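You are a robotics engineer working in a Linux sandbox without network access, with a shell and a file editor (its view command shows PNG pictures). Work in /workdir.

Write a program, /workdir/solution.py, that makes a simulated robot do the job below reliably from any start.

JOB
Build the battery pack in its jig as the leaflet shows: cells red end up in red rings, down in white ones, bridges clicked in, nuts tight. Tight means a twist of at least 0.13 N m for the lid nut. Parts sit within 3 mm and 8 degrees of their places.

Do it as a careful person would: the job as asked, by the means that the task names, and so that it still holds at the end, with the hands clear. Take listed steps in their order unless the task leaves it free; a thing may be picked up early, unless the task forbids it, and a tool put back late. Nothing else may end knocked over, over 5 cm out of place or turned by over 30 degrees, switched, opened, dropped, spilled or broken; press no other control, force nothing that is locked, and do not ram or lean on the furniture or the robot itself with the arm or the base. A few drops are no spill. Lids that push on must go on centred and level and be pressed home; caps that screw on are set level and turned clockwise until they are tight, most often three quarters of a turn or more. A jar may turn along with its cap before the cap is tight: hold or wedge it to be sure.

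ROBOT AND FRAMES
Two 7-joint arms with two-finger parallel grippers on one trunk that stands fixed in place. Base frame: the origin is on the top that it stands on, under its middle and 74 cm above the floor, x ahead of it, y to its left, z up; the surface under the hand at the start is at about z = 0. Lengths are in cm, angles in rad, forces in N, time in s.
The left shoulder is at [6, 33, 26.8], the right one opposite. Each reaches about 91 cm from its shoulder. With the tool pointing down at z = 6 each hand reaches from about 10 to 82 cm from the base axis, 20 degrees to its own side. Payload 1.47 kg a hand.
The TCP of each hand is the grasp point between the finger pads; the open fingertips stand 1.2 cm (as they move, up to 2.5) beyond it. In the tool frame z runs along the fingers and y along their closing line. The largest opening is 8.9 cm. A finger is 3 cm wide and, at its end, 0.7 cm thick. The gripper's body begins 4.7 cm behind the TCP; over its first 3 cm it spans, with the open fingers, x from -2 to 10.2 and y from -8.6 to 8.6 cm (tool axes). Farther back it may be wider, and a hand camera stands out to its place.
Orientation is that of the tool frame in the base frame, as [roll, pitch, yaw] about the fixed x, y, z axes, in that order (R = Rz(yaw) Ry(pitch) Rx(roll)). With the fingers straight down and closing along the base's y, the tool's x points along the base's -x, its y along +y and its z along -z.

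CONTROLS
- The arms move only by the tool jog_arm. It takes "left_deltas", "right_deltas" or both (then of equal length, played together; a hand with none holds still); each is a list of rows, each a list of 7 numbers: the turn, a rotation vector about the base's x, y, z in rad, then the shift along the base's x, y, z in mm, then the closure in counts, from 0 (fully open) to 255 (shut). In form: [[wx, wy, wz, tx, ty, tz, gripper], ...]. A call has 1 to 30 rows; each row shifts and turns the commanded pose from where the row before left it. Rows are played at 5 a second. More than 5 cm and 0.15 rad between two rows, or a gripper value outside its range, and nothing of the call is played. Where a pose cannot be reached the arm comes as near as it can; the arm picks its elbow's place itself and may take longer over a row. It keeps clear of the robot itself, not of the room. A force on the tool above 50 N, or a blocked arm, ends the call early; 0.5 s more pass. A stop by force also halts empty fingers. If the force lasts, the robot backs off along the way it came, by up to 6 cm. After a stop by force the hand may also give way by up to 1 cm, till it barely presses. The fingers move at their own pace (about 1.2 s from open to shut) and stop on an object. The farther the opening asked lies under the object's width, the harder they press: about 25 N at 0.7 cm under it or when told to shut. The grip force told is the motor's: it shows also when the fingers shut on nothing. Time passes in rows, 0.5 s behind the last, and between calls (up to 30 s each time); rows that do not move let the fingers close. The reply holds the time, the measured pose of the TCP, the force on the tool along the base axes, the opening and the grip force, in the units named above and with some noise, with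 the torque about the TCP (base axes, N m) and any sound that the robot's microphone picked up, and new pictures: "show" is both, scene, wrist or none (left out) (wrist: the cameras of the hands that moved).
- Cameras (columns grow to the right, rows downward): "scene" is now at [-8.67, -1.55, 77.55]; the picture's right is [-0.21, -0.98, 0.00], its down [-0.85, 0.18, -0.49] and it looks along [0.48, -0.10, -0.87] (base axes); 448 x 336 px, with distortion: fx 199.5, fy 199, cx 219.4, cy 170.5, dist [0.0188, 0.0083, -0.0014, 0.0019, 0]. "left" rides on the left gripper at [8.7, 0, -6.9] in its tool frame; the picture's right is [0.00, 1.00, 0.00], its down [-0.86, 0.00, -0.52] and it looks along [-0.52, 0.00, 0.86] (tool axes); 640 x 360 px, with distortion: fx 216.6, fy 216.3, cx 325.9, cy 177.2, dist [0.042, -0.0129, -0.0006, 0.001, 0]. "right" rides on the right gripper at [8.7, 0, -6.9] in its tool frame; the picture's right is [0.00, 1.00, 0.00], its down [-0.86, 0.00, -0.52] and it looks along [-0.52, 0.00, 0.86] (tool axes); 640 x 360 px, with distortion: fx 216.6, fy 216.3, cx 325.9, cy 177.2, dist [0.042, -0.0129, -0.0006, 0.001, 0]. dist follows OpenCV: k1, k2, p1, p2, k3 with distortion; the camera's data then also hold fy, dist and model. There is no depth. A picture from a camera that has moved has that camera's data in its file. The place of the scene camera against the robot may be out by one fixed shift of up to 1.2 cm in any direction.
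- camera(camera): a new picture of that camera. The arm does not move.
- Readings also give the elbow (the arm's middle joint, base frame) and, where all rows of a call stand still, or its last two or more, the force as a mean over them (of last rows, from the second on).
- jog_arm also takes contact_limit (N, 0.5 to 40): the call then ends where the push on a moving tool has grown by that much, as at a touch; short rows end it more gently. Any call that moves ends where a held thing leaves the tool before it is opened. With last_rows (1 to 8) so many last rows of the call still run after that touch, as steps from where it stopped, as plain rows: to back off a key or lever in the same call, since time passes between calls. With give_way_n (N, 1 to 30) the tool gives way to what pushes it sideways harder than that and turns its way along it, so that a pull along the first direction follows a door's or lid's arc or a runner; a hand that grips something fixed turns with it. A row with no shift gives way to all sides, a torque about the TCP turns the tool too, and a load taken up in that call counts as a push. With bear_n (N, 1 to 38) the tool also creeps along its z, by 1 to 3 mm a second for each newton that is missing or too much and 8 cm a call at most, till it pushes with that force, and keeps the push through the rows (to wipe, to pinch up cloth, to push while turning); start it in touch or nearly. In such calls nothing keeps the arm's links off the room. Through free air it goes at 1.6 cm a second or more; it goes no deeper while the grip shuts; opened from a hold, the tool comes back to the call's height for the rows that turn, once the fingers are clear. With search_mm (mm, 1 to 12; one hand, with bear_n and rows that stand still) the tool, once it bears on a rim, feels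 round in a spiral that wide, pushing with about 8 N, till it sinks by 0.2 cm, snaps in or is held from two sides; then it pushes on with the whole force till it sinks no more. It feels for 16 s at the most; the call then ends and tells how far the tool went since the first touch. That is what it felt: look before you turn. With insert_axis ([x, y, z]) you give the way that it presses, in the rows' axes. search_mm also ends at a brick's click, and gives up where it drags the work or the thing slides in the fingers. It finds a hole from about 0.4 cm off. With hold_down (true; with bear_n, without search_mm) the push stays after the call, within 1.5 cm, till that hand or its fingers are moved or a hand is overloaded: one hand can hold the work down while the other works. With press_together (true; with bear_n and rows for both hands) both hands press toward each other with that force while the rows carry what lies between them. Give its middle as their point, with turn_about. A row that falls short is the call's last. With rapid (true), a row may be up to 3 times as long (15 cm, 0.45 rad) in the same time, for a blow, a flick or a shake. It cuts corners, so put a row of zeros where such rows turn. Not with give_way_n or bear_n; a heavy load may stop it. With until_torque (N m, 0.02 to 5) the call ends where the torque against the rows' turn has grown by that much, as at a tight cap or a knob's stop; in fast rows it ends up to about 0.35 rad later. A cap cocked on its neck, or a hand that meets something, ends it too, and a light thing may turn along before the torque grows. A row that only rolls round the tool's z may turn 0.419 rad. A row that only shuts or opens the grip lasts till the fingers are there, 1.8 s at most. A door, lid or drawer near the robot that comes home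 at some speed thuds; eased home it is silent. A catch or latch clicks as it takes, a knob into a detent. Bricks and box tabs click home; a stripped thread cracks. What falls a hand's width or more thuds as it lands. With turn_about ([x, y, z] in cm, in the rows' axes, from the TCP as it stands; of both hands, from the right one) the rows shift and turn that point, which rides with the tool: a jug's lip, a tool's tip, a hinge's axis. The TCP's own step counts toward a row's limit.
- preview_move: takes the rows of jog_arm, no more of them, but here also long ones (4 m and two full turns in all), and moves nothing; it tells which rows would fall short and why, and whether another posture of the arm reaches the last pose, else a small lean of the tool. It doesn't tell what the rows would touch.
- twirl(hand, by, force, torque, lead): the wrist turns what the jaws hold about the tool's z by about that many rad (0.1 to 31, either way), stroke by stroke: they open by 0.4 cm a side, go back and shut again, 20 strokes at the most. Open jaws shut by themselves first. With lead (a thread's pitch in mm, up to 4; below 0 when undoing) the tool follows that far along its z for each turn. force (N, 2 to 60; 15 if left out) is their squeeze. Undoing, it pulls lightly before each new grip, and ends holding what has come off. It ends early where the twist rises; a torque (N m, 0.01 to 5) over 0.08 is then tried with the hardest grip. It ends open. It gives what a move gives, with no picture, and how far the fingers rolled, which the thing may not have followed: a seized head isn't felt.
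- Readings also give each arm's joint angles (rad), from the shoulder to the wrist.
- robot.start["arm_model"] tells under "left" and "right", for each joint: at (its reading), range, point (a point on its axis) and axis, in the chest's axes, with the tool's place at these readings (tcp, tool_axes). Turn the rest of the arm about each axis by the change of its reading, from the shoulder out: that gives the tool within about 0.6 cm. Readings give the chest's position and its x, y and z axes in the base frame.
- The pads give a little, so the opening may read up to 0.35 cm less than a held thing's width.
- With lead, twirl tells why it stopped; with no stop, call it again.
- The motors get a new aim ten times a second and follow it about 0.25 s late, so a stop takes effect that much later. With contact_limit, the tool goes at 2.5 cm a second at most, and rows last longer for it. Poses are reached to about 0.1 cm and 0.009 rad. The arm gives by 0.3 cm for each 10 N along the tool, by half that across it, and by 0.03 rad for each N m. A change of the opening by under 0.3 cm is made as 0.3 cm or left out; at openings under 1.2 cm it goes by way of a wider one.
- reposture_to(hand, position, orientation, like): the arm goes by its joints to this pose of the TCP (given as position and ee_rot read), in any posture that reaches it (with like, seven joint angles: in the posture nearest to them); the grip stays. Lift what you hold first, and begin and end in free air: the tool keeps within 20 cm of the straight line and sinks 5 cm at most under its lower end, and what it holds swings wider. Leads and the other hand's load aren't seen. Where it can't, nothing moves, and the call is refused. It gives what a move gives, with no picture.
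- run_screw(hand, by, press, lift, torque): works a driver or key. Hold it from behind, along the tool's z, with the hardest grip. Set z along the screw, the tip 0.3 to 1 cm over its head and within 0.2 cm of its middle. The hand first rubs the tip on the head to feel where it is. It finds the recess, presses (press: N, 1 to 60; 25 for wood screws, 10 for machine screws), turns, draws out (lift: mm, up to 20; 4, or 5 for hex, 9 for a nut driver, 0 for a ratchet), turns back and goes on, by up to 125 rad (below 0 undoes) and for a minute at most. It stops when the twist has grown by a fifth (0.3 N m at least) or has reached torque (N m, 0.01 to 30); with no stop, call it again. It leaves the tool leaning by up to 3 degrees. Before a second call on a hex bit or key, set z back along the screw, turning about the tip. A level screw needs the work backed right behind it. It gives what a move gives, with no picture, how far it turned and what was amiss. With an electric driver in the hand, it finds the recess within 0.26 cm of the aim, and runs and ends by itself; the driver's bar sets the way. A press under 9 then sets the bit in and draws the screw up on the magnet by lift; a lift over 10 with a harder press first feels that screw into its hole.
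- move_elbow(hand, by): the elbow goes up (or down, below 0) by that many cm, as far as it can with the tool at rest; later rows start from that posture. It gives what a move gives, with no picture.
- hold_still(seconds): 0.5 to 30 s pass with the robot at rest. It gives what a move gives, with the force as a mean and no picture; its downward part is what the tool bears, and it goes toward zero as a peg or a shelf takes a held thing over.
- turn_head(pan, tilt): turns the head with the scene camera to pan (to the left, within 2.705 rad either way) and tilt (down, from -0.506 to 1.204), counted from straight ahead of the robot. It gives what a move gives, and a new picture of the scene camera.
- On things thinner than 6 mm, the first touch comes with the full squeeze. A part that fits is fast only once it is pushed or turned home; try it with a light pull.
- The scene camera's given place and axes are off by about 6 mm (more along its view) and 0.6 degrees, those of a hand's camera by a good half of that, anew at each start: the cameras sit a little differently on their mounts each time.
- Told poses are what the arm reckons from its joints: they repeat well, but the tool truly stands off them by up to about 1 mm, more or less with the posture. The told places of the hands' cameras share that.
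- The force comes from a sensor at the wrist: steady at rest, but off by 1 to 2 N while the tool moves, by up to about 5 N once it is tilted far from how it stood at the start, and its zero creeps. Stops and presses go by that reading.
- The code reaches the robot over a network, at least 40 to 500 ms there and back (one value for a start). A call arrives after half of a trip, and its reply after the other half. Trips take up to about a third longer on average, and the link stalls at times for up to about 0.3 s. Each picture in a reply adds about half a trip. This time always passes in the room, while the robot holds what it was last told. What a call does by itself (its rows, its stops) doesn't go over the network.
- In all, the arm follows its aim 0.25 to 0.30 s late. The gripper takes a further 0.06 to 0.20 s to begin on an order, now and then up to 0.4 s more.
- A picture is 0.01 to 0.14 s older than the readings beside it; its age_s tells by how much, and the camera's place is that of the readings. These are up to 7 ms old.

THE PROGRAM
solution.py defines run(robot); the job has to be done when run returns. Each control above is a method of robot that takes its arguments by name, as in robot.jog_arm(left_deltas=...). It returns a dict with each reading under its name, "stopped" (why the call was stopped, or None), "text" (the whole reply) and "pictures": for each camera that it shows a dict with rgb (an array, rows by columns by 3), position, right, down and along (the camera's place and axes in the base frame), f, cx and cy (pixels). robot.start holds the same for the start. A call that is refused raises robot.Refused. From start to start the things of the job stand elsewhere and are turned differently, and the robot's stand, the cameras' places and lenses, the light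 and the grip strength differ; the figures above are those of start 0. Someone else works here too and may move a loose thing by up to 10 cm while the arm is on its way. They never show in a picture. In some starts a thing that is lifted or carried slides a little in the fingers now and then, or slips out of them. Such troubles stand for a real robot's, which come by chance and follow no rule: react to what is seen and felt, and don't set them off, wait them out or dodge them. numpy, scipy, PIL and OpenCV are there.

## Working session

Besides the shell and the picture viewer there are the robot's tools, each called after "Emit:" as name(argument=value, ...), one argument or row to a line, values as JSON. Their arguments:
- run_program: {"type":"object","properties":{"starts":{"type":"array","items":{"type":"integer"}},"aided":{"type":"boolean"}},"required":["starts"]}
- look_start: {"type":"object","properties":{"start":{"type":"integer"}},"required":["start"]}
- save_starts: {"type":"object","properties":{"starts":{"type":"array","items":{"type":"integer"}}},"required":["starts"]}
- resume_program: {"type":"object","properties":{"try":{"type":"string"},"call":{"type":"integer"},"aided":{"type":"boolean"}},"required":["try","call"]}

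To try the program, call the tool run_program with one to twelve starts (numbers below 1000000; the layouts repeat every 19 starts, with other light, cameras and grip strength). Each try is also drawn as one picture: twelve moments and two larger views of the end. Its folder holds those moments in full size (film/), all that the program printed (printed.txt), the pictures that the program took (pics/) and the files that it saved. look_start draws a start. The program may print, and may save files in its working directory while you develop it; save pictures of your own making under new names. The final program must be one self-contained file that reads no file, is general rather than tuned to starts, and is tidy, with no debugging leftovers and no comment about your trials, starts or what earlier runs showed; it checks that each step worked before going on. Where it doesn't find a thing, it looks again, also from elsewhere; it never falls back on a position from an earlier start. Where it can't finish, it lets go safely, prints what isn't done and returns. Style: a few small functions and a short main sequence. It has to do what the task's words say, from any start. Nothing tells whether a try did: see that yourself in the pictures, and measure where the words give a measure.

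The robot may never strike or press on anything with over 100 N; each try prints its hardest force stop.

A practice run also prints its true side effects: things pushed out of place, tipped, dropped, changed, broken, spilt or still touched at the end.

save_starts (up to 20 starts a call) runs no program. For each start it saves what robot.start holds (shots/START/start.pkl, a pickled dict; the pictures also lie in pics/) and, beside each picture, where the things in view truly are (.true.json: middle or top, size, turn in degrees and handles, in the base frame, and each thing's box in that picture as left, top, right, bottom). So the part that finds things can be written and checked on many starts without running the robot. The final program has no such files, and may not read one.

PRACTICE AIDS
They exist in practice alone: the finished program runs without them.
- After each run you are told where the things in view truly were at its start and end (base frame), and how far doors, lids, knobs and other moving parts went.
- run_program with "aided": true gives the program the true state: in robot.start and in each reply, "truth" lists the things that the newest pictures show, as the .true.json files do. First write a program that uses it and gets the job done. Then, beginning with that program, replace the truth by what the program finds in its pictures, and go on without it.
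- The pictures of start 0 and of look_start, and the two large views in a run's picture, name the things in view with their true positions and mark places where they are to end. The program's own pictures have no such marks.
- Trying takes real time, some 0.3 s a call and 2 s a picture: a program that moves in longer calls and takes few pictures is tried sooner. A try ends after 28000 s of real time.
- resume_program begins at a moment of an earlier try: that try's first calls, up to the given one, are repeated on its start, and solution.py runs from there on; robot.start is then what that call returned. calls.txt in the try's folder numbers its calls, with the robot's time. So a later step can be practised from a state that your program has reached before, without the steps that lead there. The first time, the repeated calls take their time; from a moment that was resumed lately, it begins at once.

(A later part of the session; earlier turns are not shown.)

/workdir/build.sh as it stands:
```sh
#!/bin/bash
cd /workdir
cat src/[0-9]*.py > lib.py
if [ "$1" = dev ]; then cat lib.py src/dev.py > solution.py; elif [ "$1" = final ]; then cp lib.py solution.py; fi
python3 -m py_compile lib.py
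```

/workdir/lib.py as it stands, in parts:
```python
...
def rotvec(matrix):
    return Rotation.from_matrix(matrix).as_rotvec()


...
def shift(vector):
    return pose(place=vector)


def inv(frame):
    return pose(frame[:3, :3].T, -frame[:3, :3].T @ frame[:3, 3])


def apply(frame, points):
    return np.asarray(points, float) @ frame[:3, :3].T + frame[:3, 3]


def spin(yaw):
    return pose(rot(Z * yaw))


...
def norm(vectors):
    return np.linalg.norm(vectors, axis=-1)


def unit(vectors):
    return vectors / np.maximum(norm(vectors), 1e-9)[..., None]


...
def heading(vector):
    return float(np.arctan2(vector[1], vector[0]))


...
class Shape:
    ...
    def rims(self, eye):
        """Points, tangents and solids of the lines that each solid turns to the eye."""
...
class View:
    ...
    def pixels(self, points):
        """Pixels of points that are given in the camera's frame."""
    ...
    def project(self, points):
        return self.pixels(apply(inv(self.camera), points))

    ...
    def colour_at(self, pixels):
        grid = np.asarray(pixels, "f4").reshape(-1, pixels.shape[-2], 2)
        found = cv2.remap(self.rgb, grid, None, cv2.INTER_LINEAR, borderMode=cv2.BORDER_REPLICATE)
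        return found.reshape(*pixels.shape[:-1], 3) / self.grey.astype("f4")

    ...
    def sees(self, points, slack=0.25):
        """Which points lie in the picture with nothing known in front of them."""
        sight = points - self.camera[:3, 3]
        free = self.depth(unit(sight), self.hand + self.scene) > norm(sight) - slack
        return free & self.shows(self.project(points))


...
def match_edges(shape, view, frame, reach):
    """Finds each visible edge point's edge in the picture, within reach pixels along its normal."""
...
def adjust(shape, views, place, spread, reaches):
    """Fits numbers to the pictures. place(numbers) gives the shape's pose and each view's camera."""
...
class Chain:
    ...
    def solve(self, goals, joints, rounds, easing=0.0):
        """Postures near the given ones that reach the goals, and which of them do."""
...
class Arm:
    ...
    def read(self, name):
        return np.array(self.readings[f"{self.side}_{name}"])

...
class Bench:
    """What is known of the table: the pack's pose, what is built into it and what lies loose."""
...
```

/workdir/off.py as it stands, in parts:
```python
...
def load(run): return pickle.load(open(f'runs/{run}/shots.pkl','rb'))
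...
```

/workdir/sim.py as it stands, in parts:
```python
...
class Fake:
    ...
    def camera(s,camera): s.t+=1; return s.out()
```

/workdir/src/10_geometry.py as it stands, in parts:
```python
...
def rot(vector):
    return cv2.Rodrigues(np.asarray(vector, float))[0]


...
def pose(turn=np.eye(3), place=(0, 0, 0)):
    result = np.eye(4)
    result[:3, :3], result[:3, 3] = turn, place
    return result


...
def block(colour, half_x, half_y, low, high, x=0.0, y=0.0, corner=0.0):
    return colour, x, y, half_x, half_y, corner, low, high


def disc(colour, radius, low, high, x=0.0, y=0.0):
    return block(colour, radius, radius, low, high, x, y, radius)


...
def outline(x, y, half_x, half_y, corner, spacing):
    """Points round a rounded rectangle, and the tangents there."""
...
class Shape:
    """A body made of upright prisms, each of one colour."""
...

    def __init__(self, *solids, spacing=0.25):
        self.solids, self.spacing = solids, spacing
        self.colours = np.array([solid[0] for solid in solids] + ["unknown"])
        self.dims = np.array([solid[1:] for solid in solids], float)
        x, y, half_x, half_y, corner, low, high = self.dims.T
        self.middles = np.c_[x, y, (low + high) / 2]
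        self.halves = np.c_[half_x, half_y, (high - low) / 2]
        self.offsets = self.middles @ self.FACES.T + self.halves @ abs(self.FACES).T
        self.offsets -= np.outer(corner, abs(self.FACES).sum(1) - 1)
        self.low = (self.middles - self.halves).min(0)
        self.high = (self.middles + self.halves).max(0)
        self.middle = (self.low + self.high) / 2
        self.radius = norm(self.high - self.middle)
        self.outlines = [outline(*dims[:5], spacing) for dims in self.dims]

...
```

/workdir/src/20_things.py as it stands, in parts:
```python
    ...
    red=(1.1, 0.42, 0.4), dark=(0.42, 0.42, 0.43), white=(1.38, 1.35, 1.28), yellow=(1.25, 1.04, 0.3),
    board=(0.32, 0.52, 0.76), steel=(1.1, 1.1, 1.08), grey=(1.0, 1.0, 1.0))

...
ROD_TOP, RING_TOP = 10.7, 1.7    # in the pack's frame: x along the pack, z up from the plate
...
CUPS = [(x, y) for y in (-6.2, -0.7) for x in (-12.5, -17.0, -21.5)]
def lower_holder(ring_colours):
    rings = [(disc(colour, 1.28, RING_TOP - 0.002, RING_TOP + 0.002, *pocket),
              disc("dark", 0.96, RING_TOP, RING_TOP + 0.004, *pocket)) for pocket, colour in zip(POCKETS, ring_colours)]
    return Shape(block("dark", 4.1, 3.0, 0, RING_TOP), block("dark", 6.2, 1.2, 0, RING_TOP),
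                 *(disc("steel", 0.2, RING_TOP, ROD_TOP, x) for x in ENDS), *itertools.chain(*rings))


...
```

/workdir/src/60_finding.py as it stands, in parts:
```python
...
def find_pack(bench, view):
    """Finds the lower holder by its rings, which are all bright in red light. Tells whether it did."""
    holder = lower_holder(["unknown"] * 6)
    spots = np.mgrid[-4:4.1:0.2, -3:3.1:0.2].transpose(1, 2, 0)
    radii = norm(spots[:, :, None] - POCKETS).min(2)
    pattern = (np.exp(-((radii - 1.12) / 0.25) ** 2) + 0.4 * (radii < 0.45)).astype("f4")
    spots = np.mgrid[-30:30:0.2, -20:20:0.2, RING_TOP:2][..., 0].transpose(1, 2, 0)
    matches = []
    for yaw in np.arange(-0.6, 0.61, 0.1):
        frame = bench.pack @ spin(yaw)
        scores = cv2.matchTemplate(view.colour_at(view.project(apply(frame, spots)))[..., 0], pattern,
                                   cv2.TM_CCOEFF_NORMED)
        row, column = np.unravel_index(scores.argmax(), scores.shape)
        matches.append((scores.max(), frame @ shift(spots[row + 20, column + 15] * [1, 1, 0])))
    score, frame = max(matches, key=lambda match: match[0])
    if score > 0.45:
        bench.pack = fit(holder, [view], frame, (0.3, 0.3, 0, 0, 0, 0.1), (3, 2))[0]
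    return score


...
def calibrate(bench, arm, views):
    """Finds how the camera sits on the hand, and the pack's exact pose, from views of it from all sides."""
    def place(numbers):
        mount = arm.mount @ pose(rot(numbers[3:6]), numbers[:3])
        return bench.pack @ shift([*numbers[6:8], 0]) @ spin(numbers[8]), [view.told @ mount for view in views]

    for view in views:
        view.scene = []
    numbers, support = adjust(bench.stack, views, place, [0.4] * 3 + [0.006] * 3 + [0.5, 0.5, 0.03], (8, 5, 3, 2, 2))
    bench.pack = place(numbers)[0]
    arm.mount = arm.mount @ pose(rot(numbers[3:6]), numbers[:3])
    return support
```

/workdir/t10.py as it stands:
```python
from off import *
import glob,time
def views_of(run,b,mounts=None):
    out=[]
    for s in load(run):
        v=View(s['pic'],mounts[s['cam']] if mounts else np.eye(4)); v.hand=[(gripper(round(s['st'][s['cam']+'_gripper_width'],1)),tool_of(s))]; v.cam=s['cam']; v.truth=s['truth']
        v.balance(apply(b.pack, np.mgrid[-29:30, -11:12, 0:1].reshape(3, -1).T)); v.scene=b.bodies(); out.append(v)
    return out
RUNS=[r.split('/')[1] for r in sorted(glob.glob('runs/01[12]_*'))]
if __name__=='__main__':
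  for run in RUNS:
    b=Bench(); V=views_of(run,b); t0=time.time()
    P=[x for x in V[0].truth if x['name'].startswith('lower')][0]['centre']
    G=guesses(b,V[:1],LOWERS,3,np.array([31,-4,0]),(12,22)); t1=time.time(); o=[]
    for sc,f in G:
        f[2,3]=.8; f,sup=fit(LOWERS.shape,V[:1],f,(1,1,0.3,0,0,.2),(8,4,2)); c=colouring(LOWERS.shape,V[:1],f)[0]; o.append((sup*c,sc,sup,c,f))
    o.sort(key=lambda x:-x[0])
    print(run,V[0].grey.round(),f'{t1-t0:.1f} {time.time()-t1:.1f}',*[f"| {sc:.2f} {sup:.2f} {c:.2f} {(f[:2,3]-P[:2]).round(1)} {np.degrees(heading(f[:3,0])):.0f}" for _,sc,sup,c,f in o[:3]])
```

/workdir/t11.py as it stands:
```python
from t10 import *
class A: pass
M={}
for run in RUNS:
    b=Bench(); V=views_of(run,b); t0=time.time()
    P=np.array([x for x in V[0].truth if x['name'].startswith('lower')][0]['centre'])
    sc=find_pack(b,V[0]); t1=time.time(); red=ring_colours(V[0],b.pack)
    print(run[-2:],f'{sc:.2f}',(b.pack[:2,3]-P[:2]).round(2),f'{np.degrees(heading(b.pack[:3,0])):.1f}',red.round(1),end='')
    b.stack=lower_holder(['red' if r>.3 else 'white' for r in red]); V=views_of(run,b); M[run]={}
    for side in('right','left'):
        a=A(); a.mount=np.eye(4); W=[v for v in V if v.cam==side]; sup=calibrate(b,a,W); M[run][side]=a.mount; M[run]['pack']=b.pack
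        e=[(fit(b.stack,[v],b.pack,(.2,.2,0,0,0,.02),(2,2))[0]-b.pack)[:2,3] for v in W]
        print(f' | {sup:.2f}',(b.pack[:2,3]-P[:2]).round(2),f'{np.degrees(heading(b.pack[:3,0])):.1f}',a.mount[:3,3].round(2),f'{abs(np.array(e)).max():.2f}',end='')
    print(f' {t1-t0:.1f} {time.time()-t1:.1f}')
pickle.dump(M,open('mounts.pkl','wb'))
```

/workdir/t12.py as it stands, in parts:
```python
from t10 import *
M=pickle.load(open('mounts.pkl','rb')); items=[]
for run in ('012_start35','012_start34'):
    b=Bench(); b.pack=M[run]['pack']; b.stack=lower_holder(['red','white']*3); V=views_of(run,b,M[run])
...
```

View /workdir/v/a.png

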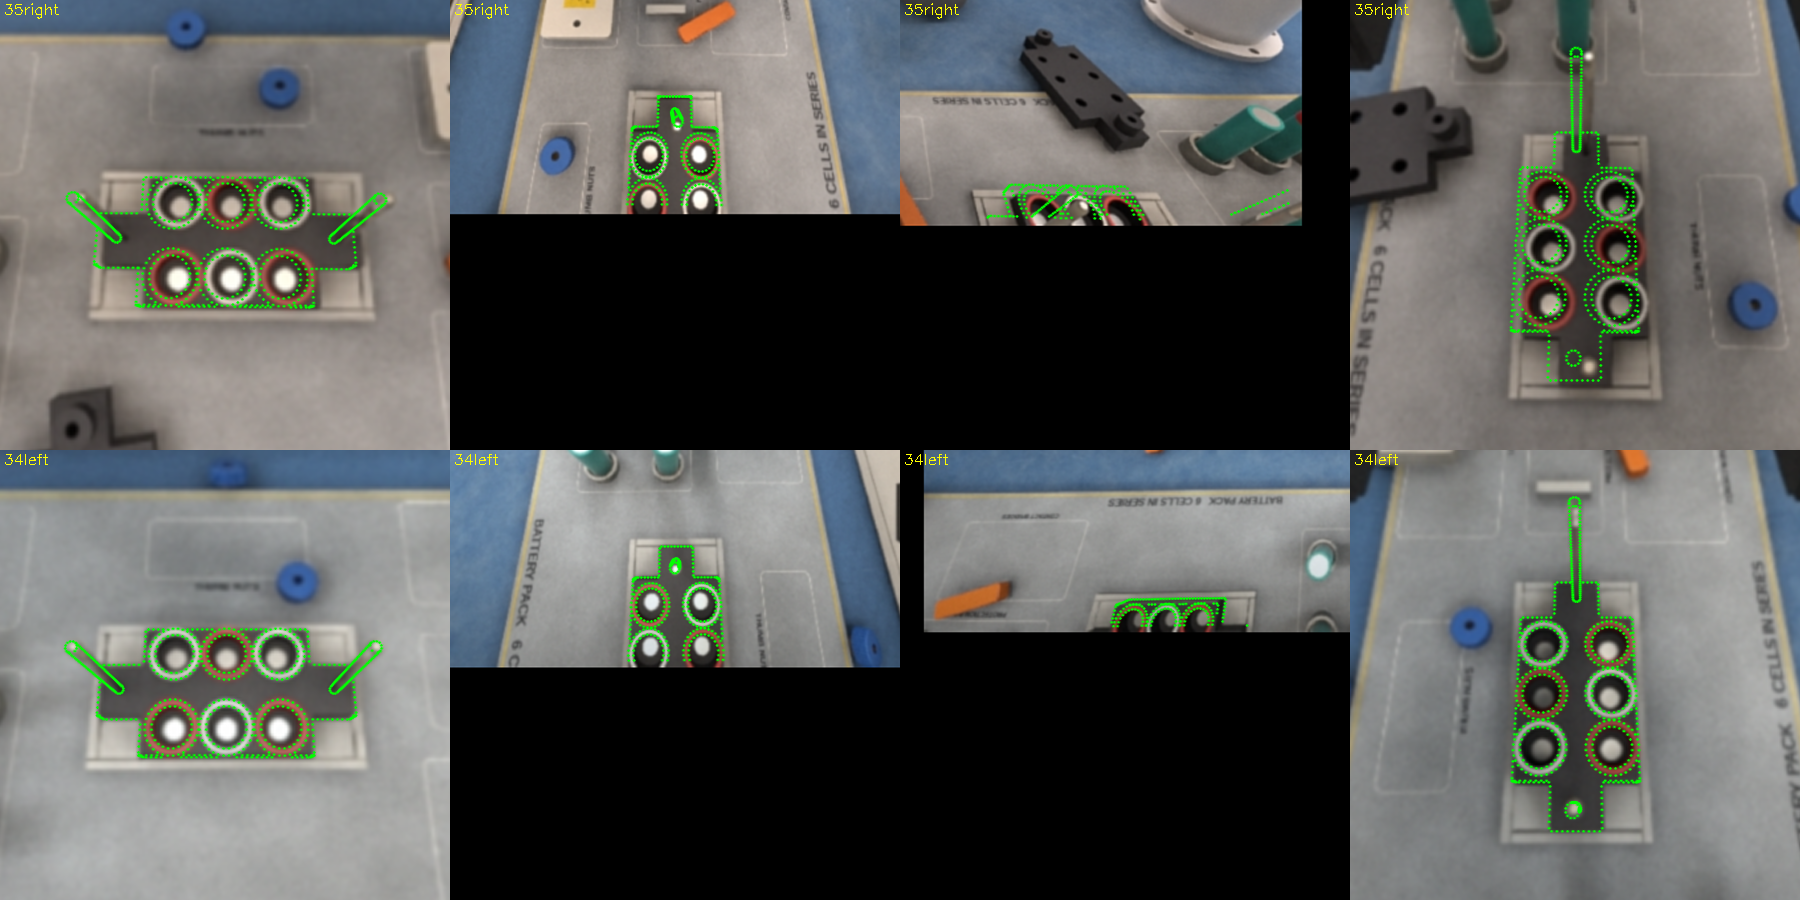

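```bash
cd /workdir; cat > t13.py <<'E'
from t10 import *
M=pickle.load(open('mounts.pkl','rb')); run='012_start36'; b=Bench(); b.pack=M[run]['pack']; V=views_of(run,b,M[run])
def top(v,u0,u1,v0,v1,z,s=40):
    g=np.mgrid[v1:v0:-1/s,u0:u1:1/s].transpose(1,2,0); P=np.dstack([g[...,1],g[...,0],g[...,0]*0+z])
    im=np.clip(v.colour_at(v.project(apply(b.pack,P)))*138,0,255).astype('u1')[:,:,::-1].copy()
    for u in range(int(u0),int(u1)+1): cv2.line(im,(int((u-u0)*s),0),(int((u-u0)*s),12),(0,255,0),1); cv2.putText(im,str(u),(int((u-u0)*s)+2,22),0,.35,(0,255,0))
    for w in range(int(v0),int(v1)+1): cv2.line(im,(0,int((v1-w)*s)),(12,int((v1-w)*s)),(0,255,0),1); cv2.putText(im,str(w),(14,int((v1-w)*s)+4),0,.35,(0,255,0))
    return im
A=[top(V[2],22,32,-14,-4,0),top(V[5],-8,2,-14,-4,0),top(V[5],-8,2,4,14,0),top(V[4],-8,2,-14,-4,0)]
B=[top(V[5],-8,2,-5,5,1),top(V[8],-8,2,-5,5,1),top(V[6],-24,-14,-9,1,1.4),top(V[2],11,21,-4,6,0)]
S=load('012_start34'); b.pack=M['012_start34']['pack']; W=views_of('012_start34',b,M['012_start34'])
C=[top(W[2],12,22,-4,6,1),top(W[1],12,22,-4,6,1),top(W[6],-24,-14,-9,1,1.4),top(W[4],-8,2,-5,5,1)]
cv2.imwrite('v/a.png',np.vstack([np.hstack(A),np.hstack(B),np.hstack(C)]))
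E
python3 t13.py
```

```text
(no output)
```

View /workdir/v/a.png

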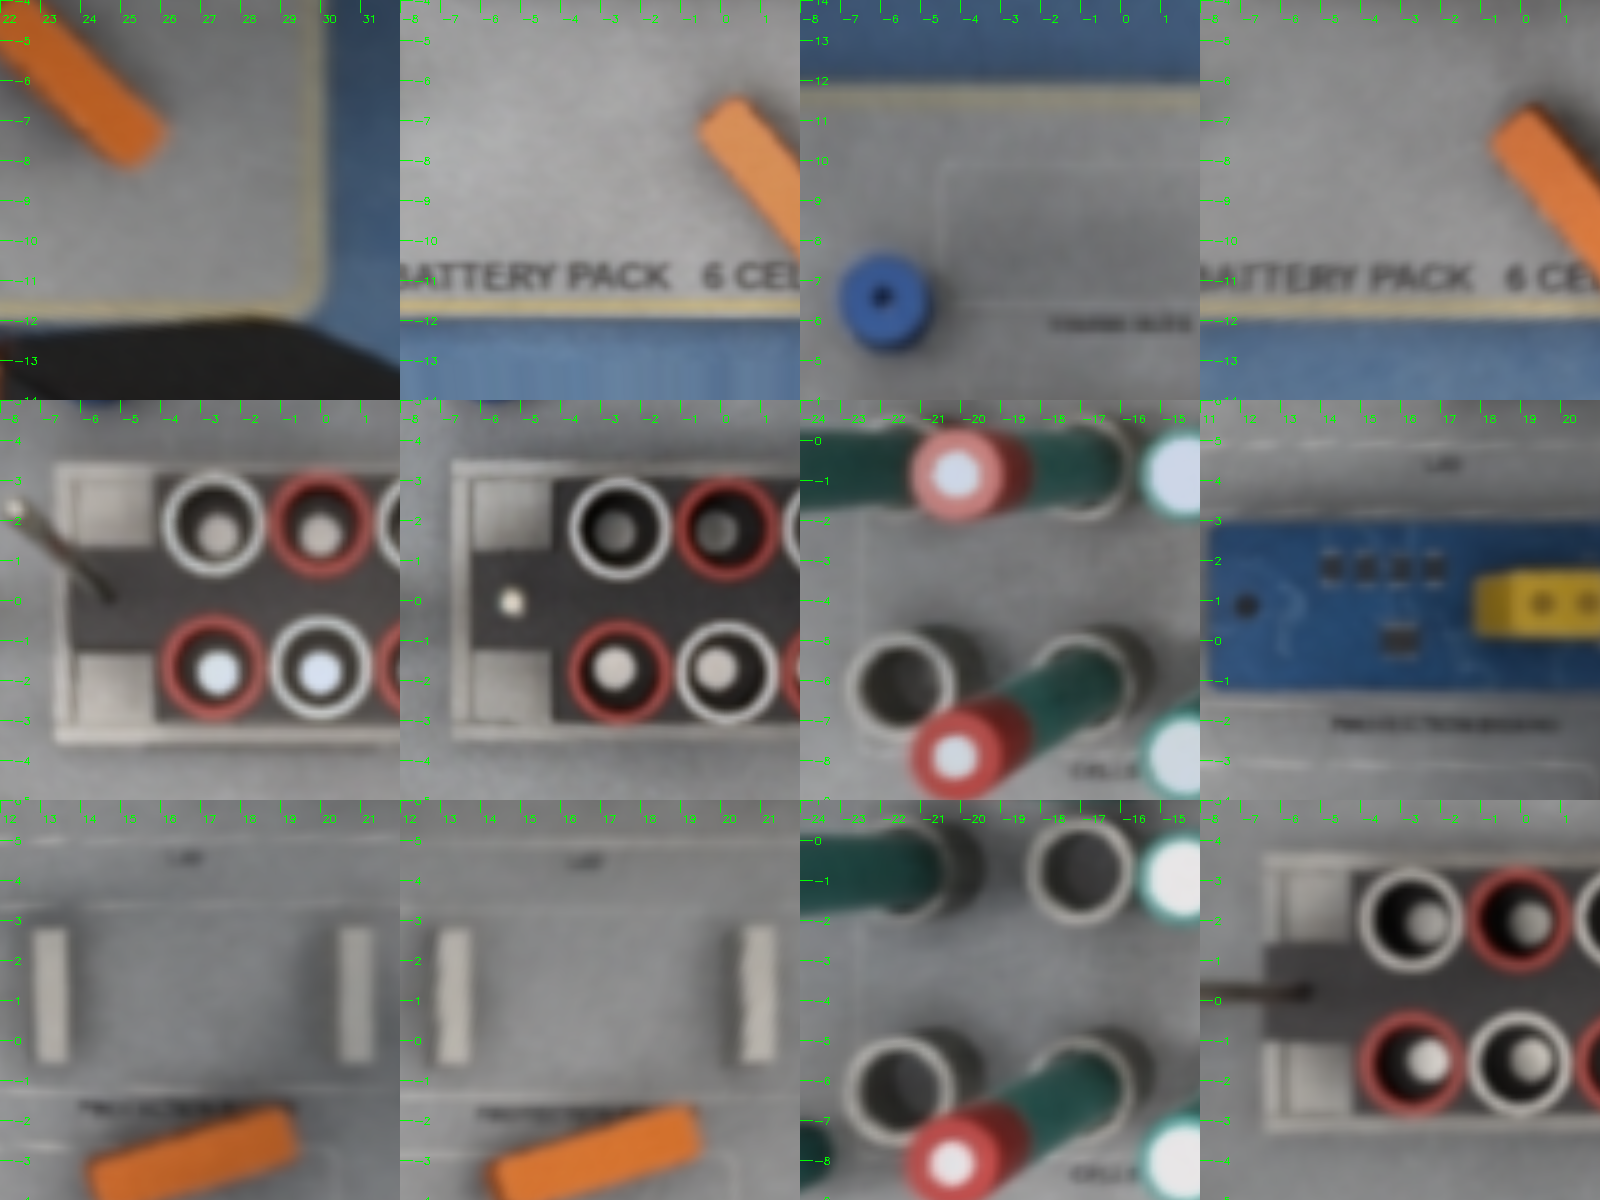

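```bash
cd /workdir; python3 - <<'E'
s=open('src/10_geometry.py').read()
s=s.replace("def __init__(self, *solids, spacing=0.25):",'def __init__(self, *solids, spacing=0.25, ground="unknown"):').replace('+ ["unknown"])','+ [ground])')
s=s.replace("outline(*dims[:5], spacing) for dims","outline(*dims[:5], spacing * max(1, dims[2] / 12)) for dims")
open('src/10_geometry.py','w').write(s)
s=open('src/20_things.py').read()
s=s.replace('disc("steel", 0.2, RING_TOP','disc("unknown", 0.2, RING_TOP').replace('grey=(1.0, 1.0, 1.0))','mat=(0.52, 0.74, 1.02))')
a=s.index('JIG = '); b=s.index('CELL = ')
s=s[:a]+'''PLATE_TOP = block("unknown", 30, 12, -0.01, 0, corner=0.8)
JIG = Shape(block("unknown", 6.65, 3.45, 0, 1.0), *(disc("unknown", 1.35, 0, 1.4, *cup) for cup in CUPS),
            *(block("unknown", 0.4, 1.7, 0, 1.0, x, 0.8) for x in (13.2, 20.8)))
'''+s[b:]
open('src/20_things.py','w').write(s)
s=open('src/60_finding.py').read()
s=s.replace('''    numbers, support = adjust(bench.stack, views, place, [0.4] * 3 + [0.006] * 3 + [0.5, 0.5, 0.03], (8, 5, 3, 2, 2))
    bench.pack = place(numbers)[0]
    arm.mount = arm.mount @ pose(rot(numbers[3:6]), numbers[:3])
''','''    for solids, reaches in (((), (10, 5)), (bench.stack.solids, (3, 2, 2))):
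        shape = Shape(PLATE_TOP, *solids, ground="mat")
        numbers, support = adjust(shape, views, place, [0.4] * 3 + [0.006] * 3 + [0.5, 0.5, 0.03], reaches)
        bench.pack = place(numbers)[0]
        arm.mount = arm.mount @ pose(rot(numbers[3:6]), numbers[:3])
''').replace("if score > 0.45","if score > 0.3")
open('src/60_finding.py','w').write(s)
E
./build.sh; python3 - <<'E'
from t10 import *
M=pickle.load(open('mounts.pkl','rb'))
for run in RUNS[::3]:
    b=Bench(); b.pack=M[run]['pack']; V=views_of(run,b,M[run]); P=apply(b.pack,np.mgrid[-20:20,-16:-13,-.8:0].reshape(3,-1).T)
    print([np.median(v.colour_at(v.project(P[v.sees(P)])),0).round(2).tolist() for v in V[2:9:2]])
E
sed -i 's/,red.round(1),end/,end/' t11.py; python3 t11.py
```

```text
[[0.6800000071525574, 0.8999999761581421, 1.1200000047683716], [0.6299999952316284, 0.8199999928474426, 1.0399999618530273], [0.6399999856948853, 0.8299999833106995, 1.0299999713897705], [0.6399999856948853, 0.8399999737739563, 1.0800000429153442]]
[[0.699999988079071, 0.9300000071525574, 1.1699999570846558], [0.6499999761581421, 0.8399999737739563, 1.0700000524520874], [0.6499999761581421, 0.8500000238418579, 1.0700000524520874], [0.6800000071525574, 0.8799999952316284, 1.1299999952316284]]
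[[0.6399999856948853, 0.8500000238418579, 1.0800000429153442], [0.6299999952316284, 0.8299999833106995, 1.059999942779541], [0.6000000238418579, 0.7799999713897705, 0.9900000095367432], [0.6600000262260437, 0.8799999952316284, 1.1200000047683716]]
[[0.6600000262260437, 0.8700000047683716, 1.090000033378601], [0.6200000047683716, 0.8100000023841858, 1.0199999809265137], [0.6200000047683716, 0.800000011920929, 1.0099999904632568], [0.6200000047683716, 0.8199999928474426, 1.0399999618530273]]
[[0.6800000071525574, 0.8899999856948853, 1.1100000143051147], [0.6499999761581421, 0.8399999737739563, 1.059999942779541], [0.6600000262260437, 0.8600000143051147, 1.0700000524520874], [0.699999988079071, 0.9100000262260437, 1.159999966621399]]
21 0.47 [-0.18  0.04] -90.2 | 0.73 [-0.05  0.11] -89.5 [ 0.15  0.31 -0.29] 0.14 | 0.74 [-0.09  0.09] -90.3 [ 0.27  0.22 -0.13] 0.08 0.4 1.8
22 0.53 [-0.28 -0.37] -89.8 | 0.71 [-0.03 -0.1 ] -89.6 [ 0.21  0.38 -0.19] 0.03 | 0.71 [-0.08  0.  ] -90.4 [ 0.03 -0.2  -0.32] 0.15 0.4 2.1
23 0.51 [ 0.08 -0.05] -90.2 | 0.72 [ 0.08 -0.05] -90.0 [-0.18  0.04 -0.49] 0.05 | 0.70 [0.17 0.03] -90.1 [-0.01  0.17 -0.26] 0.12 0.5 2.0
24 0.49 [-0.63 -0.15] -89.9 | 0.67 [-0.12 -0.04] -89.7 [-0.19  0.41 -0.32] 0.08 | 0.70 [ 0.09 -0.19] -89.9 [-0.21  0.17 -0.2 ] 0.13 0.4 2.0
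25 0.62 [-0.35  0.05] -90.3 | 0.71 [ 0.01 -0.04] -89.9 [-0.18  0.18 -0.08] 0.08 | 0.73 [-0.05  0.08] -90.1 [ 0.06  0.14 -0.94] 0.04 0.4 2.0
26 0.55 [0.3  0.38] -90.1 | 0.68 [-0.03  0.01] -89.9 [-0.09  0.01  0.07] 0.08 | 0.70 [ 0.01 -0.14] -90.4 [ 0.26 -0.07 -0.28] 0.06 0.5 2.0
28 0.51 [ 0.12 -0.15] -90.5 | 0.71 [-0.02  0.07] -89.7 [ 0.24 -0.16 -0.1 ] 0.09 | 0.74 [-0.1   0.06] -89.9 [ 0.55  0.21 -0.26] 0.07 0.3 1.9
29 0.49 [-0.3  -0.17] -90.6 | 0.71 [-0.04 -0.09] -89.6 [ 0.09  0.11 -0.14] 0.04 | 0.72 [ 0.05 -0.07] -90.1 [ 0.07  0.07 -0.49] 0.04 0.3 2.0
30 0.54 [-0.3  -0.42] -90.0 | 0.71 [-0.02 -0.04] -89.8 [ 0.66 -0.01  0.09] 0.07 | 0.75 [ 0.15 -0.05] -90.2 [ 0.28  0.18 -0.28] 0.06 0.3 2.1
33 0.61 [-0.12  0.23] -89.5 | 0.67 [-0.06  0.05] -89.4 [-0.14  0.15 -0.2 ] 0.14 | 0.73 [-0.16 -0.11] -90.2 [-0.02  0.09 -0.53] 0.04 0.3 1.9
34 0.60 [ 0.1  -0.17] -89.7 | 0.69 [0.03 0.08] -89.8 [ 0.06  0.07 -0.03] 0.08 | 0.72 [-0.19  0.14] -90.3 [0.05 0.02 0.46] 0.04 0.4 2.1
35 0.49 [-0.27 -0.27] -90.4 | 0.72 [0.05 0.05] -90.0 [0.32 0.33 0.56] 0.08 | 0.71 [-0.18  0.06] -90.3 [ 0.19  0.37 -0.2 ] 0.08 0.3 2.0
36 0.60 [-0.19  0.18] -89.8 | 0.70 [-0.04  0.08] -89.6 [0.04 0.31 0.07] 0.11 | 0.74 [-0.    0.09] -90.1 [0.12 0.07 0.09] 0.04 0.4 1.9
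37 0.57 [ 0.62 -0.05] -89.7 | 0.72 [-0.    0.09] -89.7 [ 0.16 -0.08 -0.7 ] 0.05 | 0.74 [-0.1   0.04] -90.2 [0.22 0.13 0.05] 0.08 0.3 1.8
38 0.49 [-0.01  0.14] -90.5 | 0.66 [-0.01  0.12] -90.3 [ 0.02 -0.15 -0.55] 0.12 | 0.71 [-0.23  0.01] -90.7 [ 0.25 -0.01 -0.42] 0.04 0.3 1.9
```

```bash
cd /workdir; sed -i 's/mat=(0.52, 0.74, 1.02)/mat=(0.62, 0.83, 1.07)/' src/20_things.py; ./build.sh; cat > t14.py <<'E'
from t10 import *
M=pickle.load(open('mounts.pkl','rb'))
shape=Shape(PLATE_TOP,*lower_holder(['red','white']*3).solids,ground='mat')
names=['plate x','plate y','plate hx','plate hy','plate z','body hx','body hy','body z','ear hx','ear hy','ring ro','ring ri','ring z','pitch x','pitch y','white']
B=[]
for run in RUNS:
    b=Bench(); b.pack=M[run]['pack']; V=views_of(run,b,M[run]); P0=np.array([x for x in V[0].truth if x['name'].startswith('lower')][0]['centre'])
    for side in('right','left'):
        W=[v for v in V if v.cam==side]; mt=M[run][side]
        def place(n): return b.pack@shift([*n[6:8],0])@spin(n[8]),[v.told@mt@pose(rot(n[3:6]),n[:3]) for v in W]
        n,_=adjust(shape,W,place,[.4]*3+[.006]*3+[.5,.5,.03],(3,2)); fr,cams=place(n); A=[];G=[];r=[];w=[];tag=[]
        for k,v in enumerate(W):
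            v.camera=cams[k]; P,found,nr,merit=match_edges(shape,v,fr,2)
            AP,AT,own=shape.rims(apply(inv(fr),v.camera[:3,3])); own=own[[int(np.argmin(norm(AP-p))) for p in P]]
            f=lambda n,P:(lambda F,C:((v.pixels(apply(inv(C[k])@F,P))-found)*nr).sum(1))(*place(n))
            r0=f(n,P); A.append(np.array([(f(n+1e-4*e,P)-r0)/1e-4 for e in np.eye(9)]).T); J=np.array([(f(n,P+1e-3*e)-r0)/1e-3 for e in np.eye(3)]).T
            g=np.zeros((len(P),len(names))); s=np.sign(P); d=shape.dims[own]; rad=(J[:,:2]*unit(P[:,:2]-d[:,:2])).sum(1); top=P[:,2]>1.69
            pl=own==0; ring=own>=5; outer=ring&(own%2==1)
            g[:,0],g[:,1],g[:,2],g[:,3],g[:,4]=pl*J[:,0],pl*J[:,1],pl*J[:,0]*s[:,0],pl*J[:,1]*s[:,1],pl*J[:,2]
            g[:,5],g[:,6],g[:,7]=(own==1)*J[:,0]*s[:,0],(own==1)*J[:,1]*s[:,1],((own==1)|(own==2))*top*J[:,2]
            g[:,8],g[:,9]=(own==2)*J[:,0]*s[:,0],(own==2)*J[:,1]*s[:,1]
            g[:,10],g[:,11],g[:,12],g[:,13],g[:,14]=outer*rad,(ring&~outer)*rad,ring*J[:,2],ring*J[:,0]*np.sign(d[:,0]),ring*J[:,1]*np.sign(d[:,1])
            g[:,15]=(ring&((own-5)//2%2==1))*rad*np.where(outer,1,-1)
            G.append(g); r.append(r0); w.append(merit*((own!=3)&(own!=4))); tag.append(own)
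        B.append((np.vstack(A),np.vstack(G),np.concatenate(r),np.concatenate(w),np.r_[(mt@pose(rot(n[3:6]),n[:3]))[:3,3],rotvec(mt[:3,:3])+n[3:6]],(fr[:2,3]-P0[:2]),heading(fr[:3,0])+np.pi/2,np.concatenate(tag)))
pickle.dump((B,names),open('v/B.pkl','wb'))
E
python3 t14.py; cat > t15.py <<'E'
from off import *
B,names=pickle.load(open('v/B.pkl','rb')); N=len(B); K=len(names); x=np.zeros(9*N+K)
pr=np.array([.05,.05,.3,.3,.001,.2,.2,.3,.2,.2,.2,.2,.3,.05,.05,.1])
for sc in (1,.7,.5,.5):
    H=np.zeros((len(x),)*2); g=np.zeros(len(x))
    for i,(A,G,r,w,m,*_) in enumerate(B):
        ix=np.r_[9*i:9*i+9,9*N:9*N+K]; J=np.c_[A,G]; ww=w/(1+((r+J@x[ix])/sc)**2)**2
        H[np.ix_(ix,ix)]+=J.T@(ww[:,None]*J); g[ix]+=J.T@(ww*r); p=np.array([.25]*3+[.004]*3)**-2.; H[ix[:6],ix[:6]]+=p; g[ix[:6]]+=p*m
    H[-K:,-K:]+=np.diag(pr**-2.); x=-np.linalg.solve(H,g)
print({n:round(float(v),3) for n,v in zip(names,x[-K:])})
X_=x[:-K].reshape(N,9); m=np.array([b[4] for b in B])+X_[:,:6]
for k,s in enumerate('RL'):
    print(s,'mount mean',m[k::2].mean(0)*[1,1,1,1e3,1e3,1e3],'sd',m[k::2].std(0)*[1,1,1,1e3,1e3,1e3]); e=np.array([[*(b[5]+[xx[7],-xx[6]]),np.degrees(b[6]+xx[8])] for b,xx in zip(B,X_)])[k::2]; print('  pack',e.mean(0),e.std(0))
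for lo,hi,n in((0,0,'plate'),(1,2,'body'),(5,99,'ring')): print(n,np.median(np.concatenate([abs(b[2]+np.c_[b[0],b[1]]@np.r_[xx,x[-K:]])[(b[7]>=lo)&(b[7]<=hi)&(b[3]>.2)] for b,xx in zip(B,X_)])).round(2))
E
python3 t15.py
```

```text
{'plate x': -0.012, 'plate y': 0.001, 'plate hx': -0.073, 'plate hy': -0.078, 'plate z': 0.0, 'body hx': 0.067, 'body hy': 0.03, 'body z': -0.167, 'ear hx': 0.041, 'ear hy': 0.027, 'ring ro': -0.018, 'ring ri': -0.001, 'ring z': -0.018, 'pitch x': 0.003, 'pitch y': -0.003, 'white': -0.007}
R mount mean [ 0.074  0.046 -0.031 -0.754  0.363 -1.209] sd [0.209 0.168 0.293 4.809 3.513 4.273]
  pack [-0.01   0.006  0.052] [0.042 0.064 0.158]
L mount mean [ 0.135  0.024 -0.129 -1.128  0.05   0.476] sd [0.163 0.141 0.307 2.958 3.633 3.069]
  pack [-0.045  0.022 -0.057] [0.118 0.088 0.207]
plate 0.14
body 0.32
ring 0.19
```

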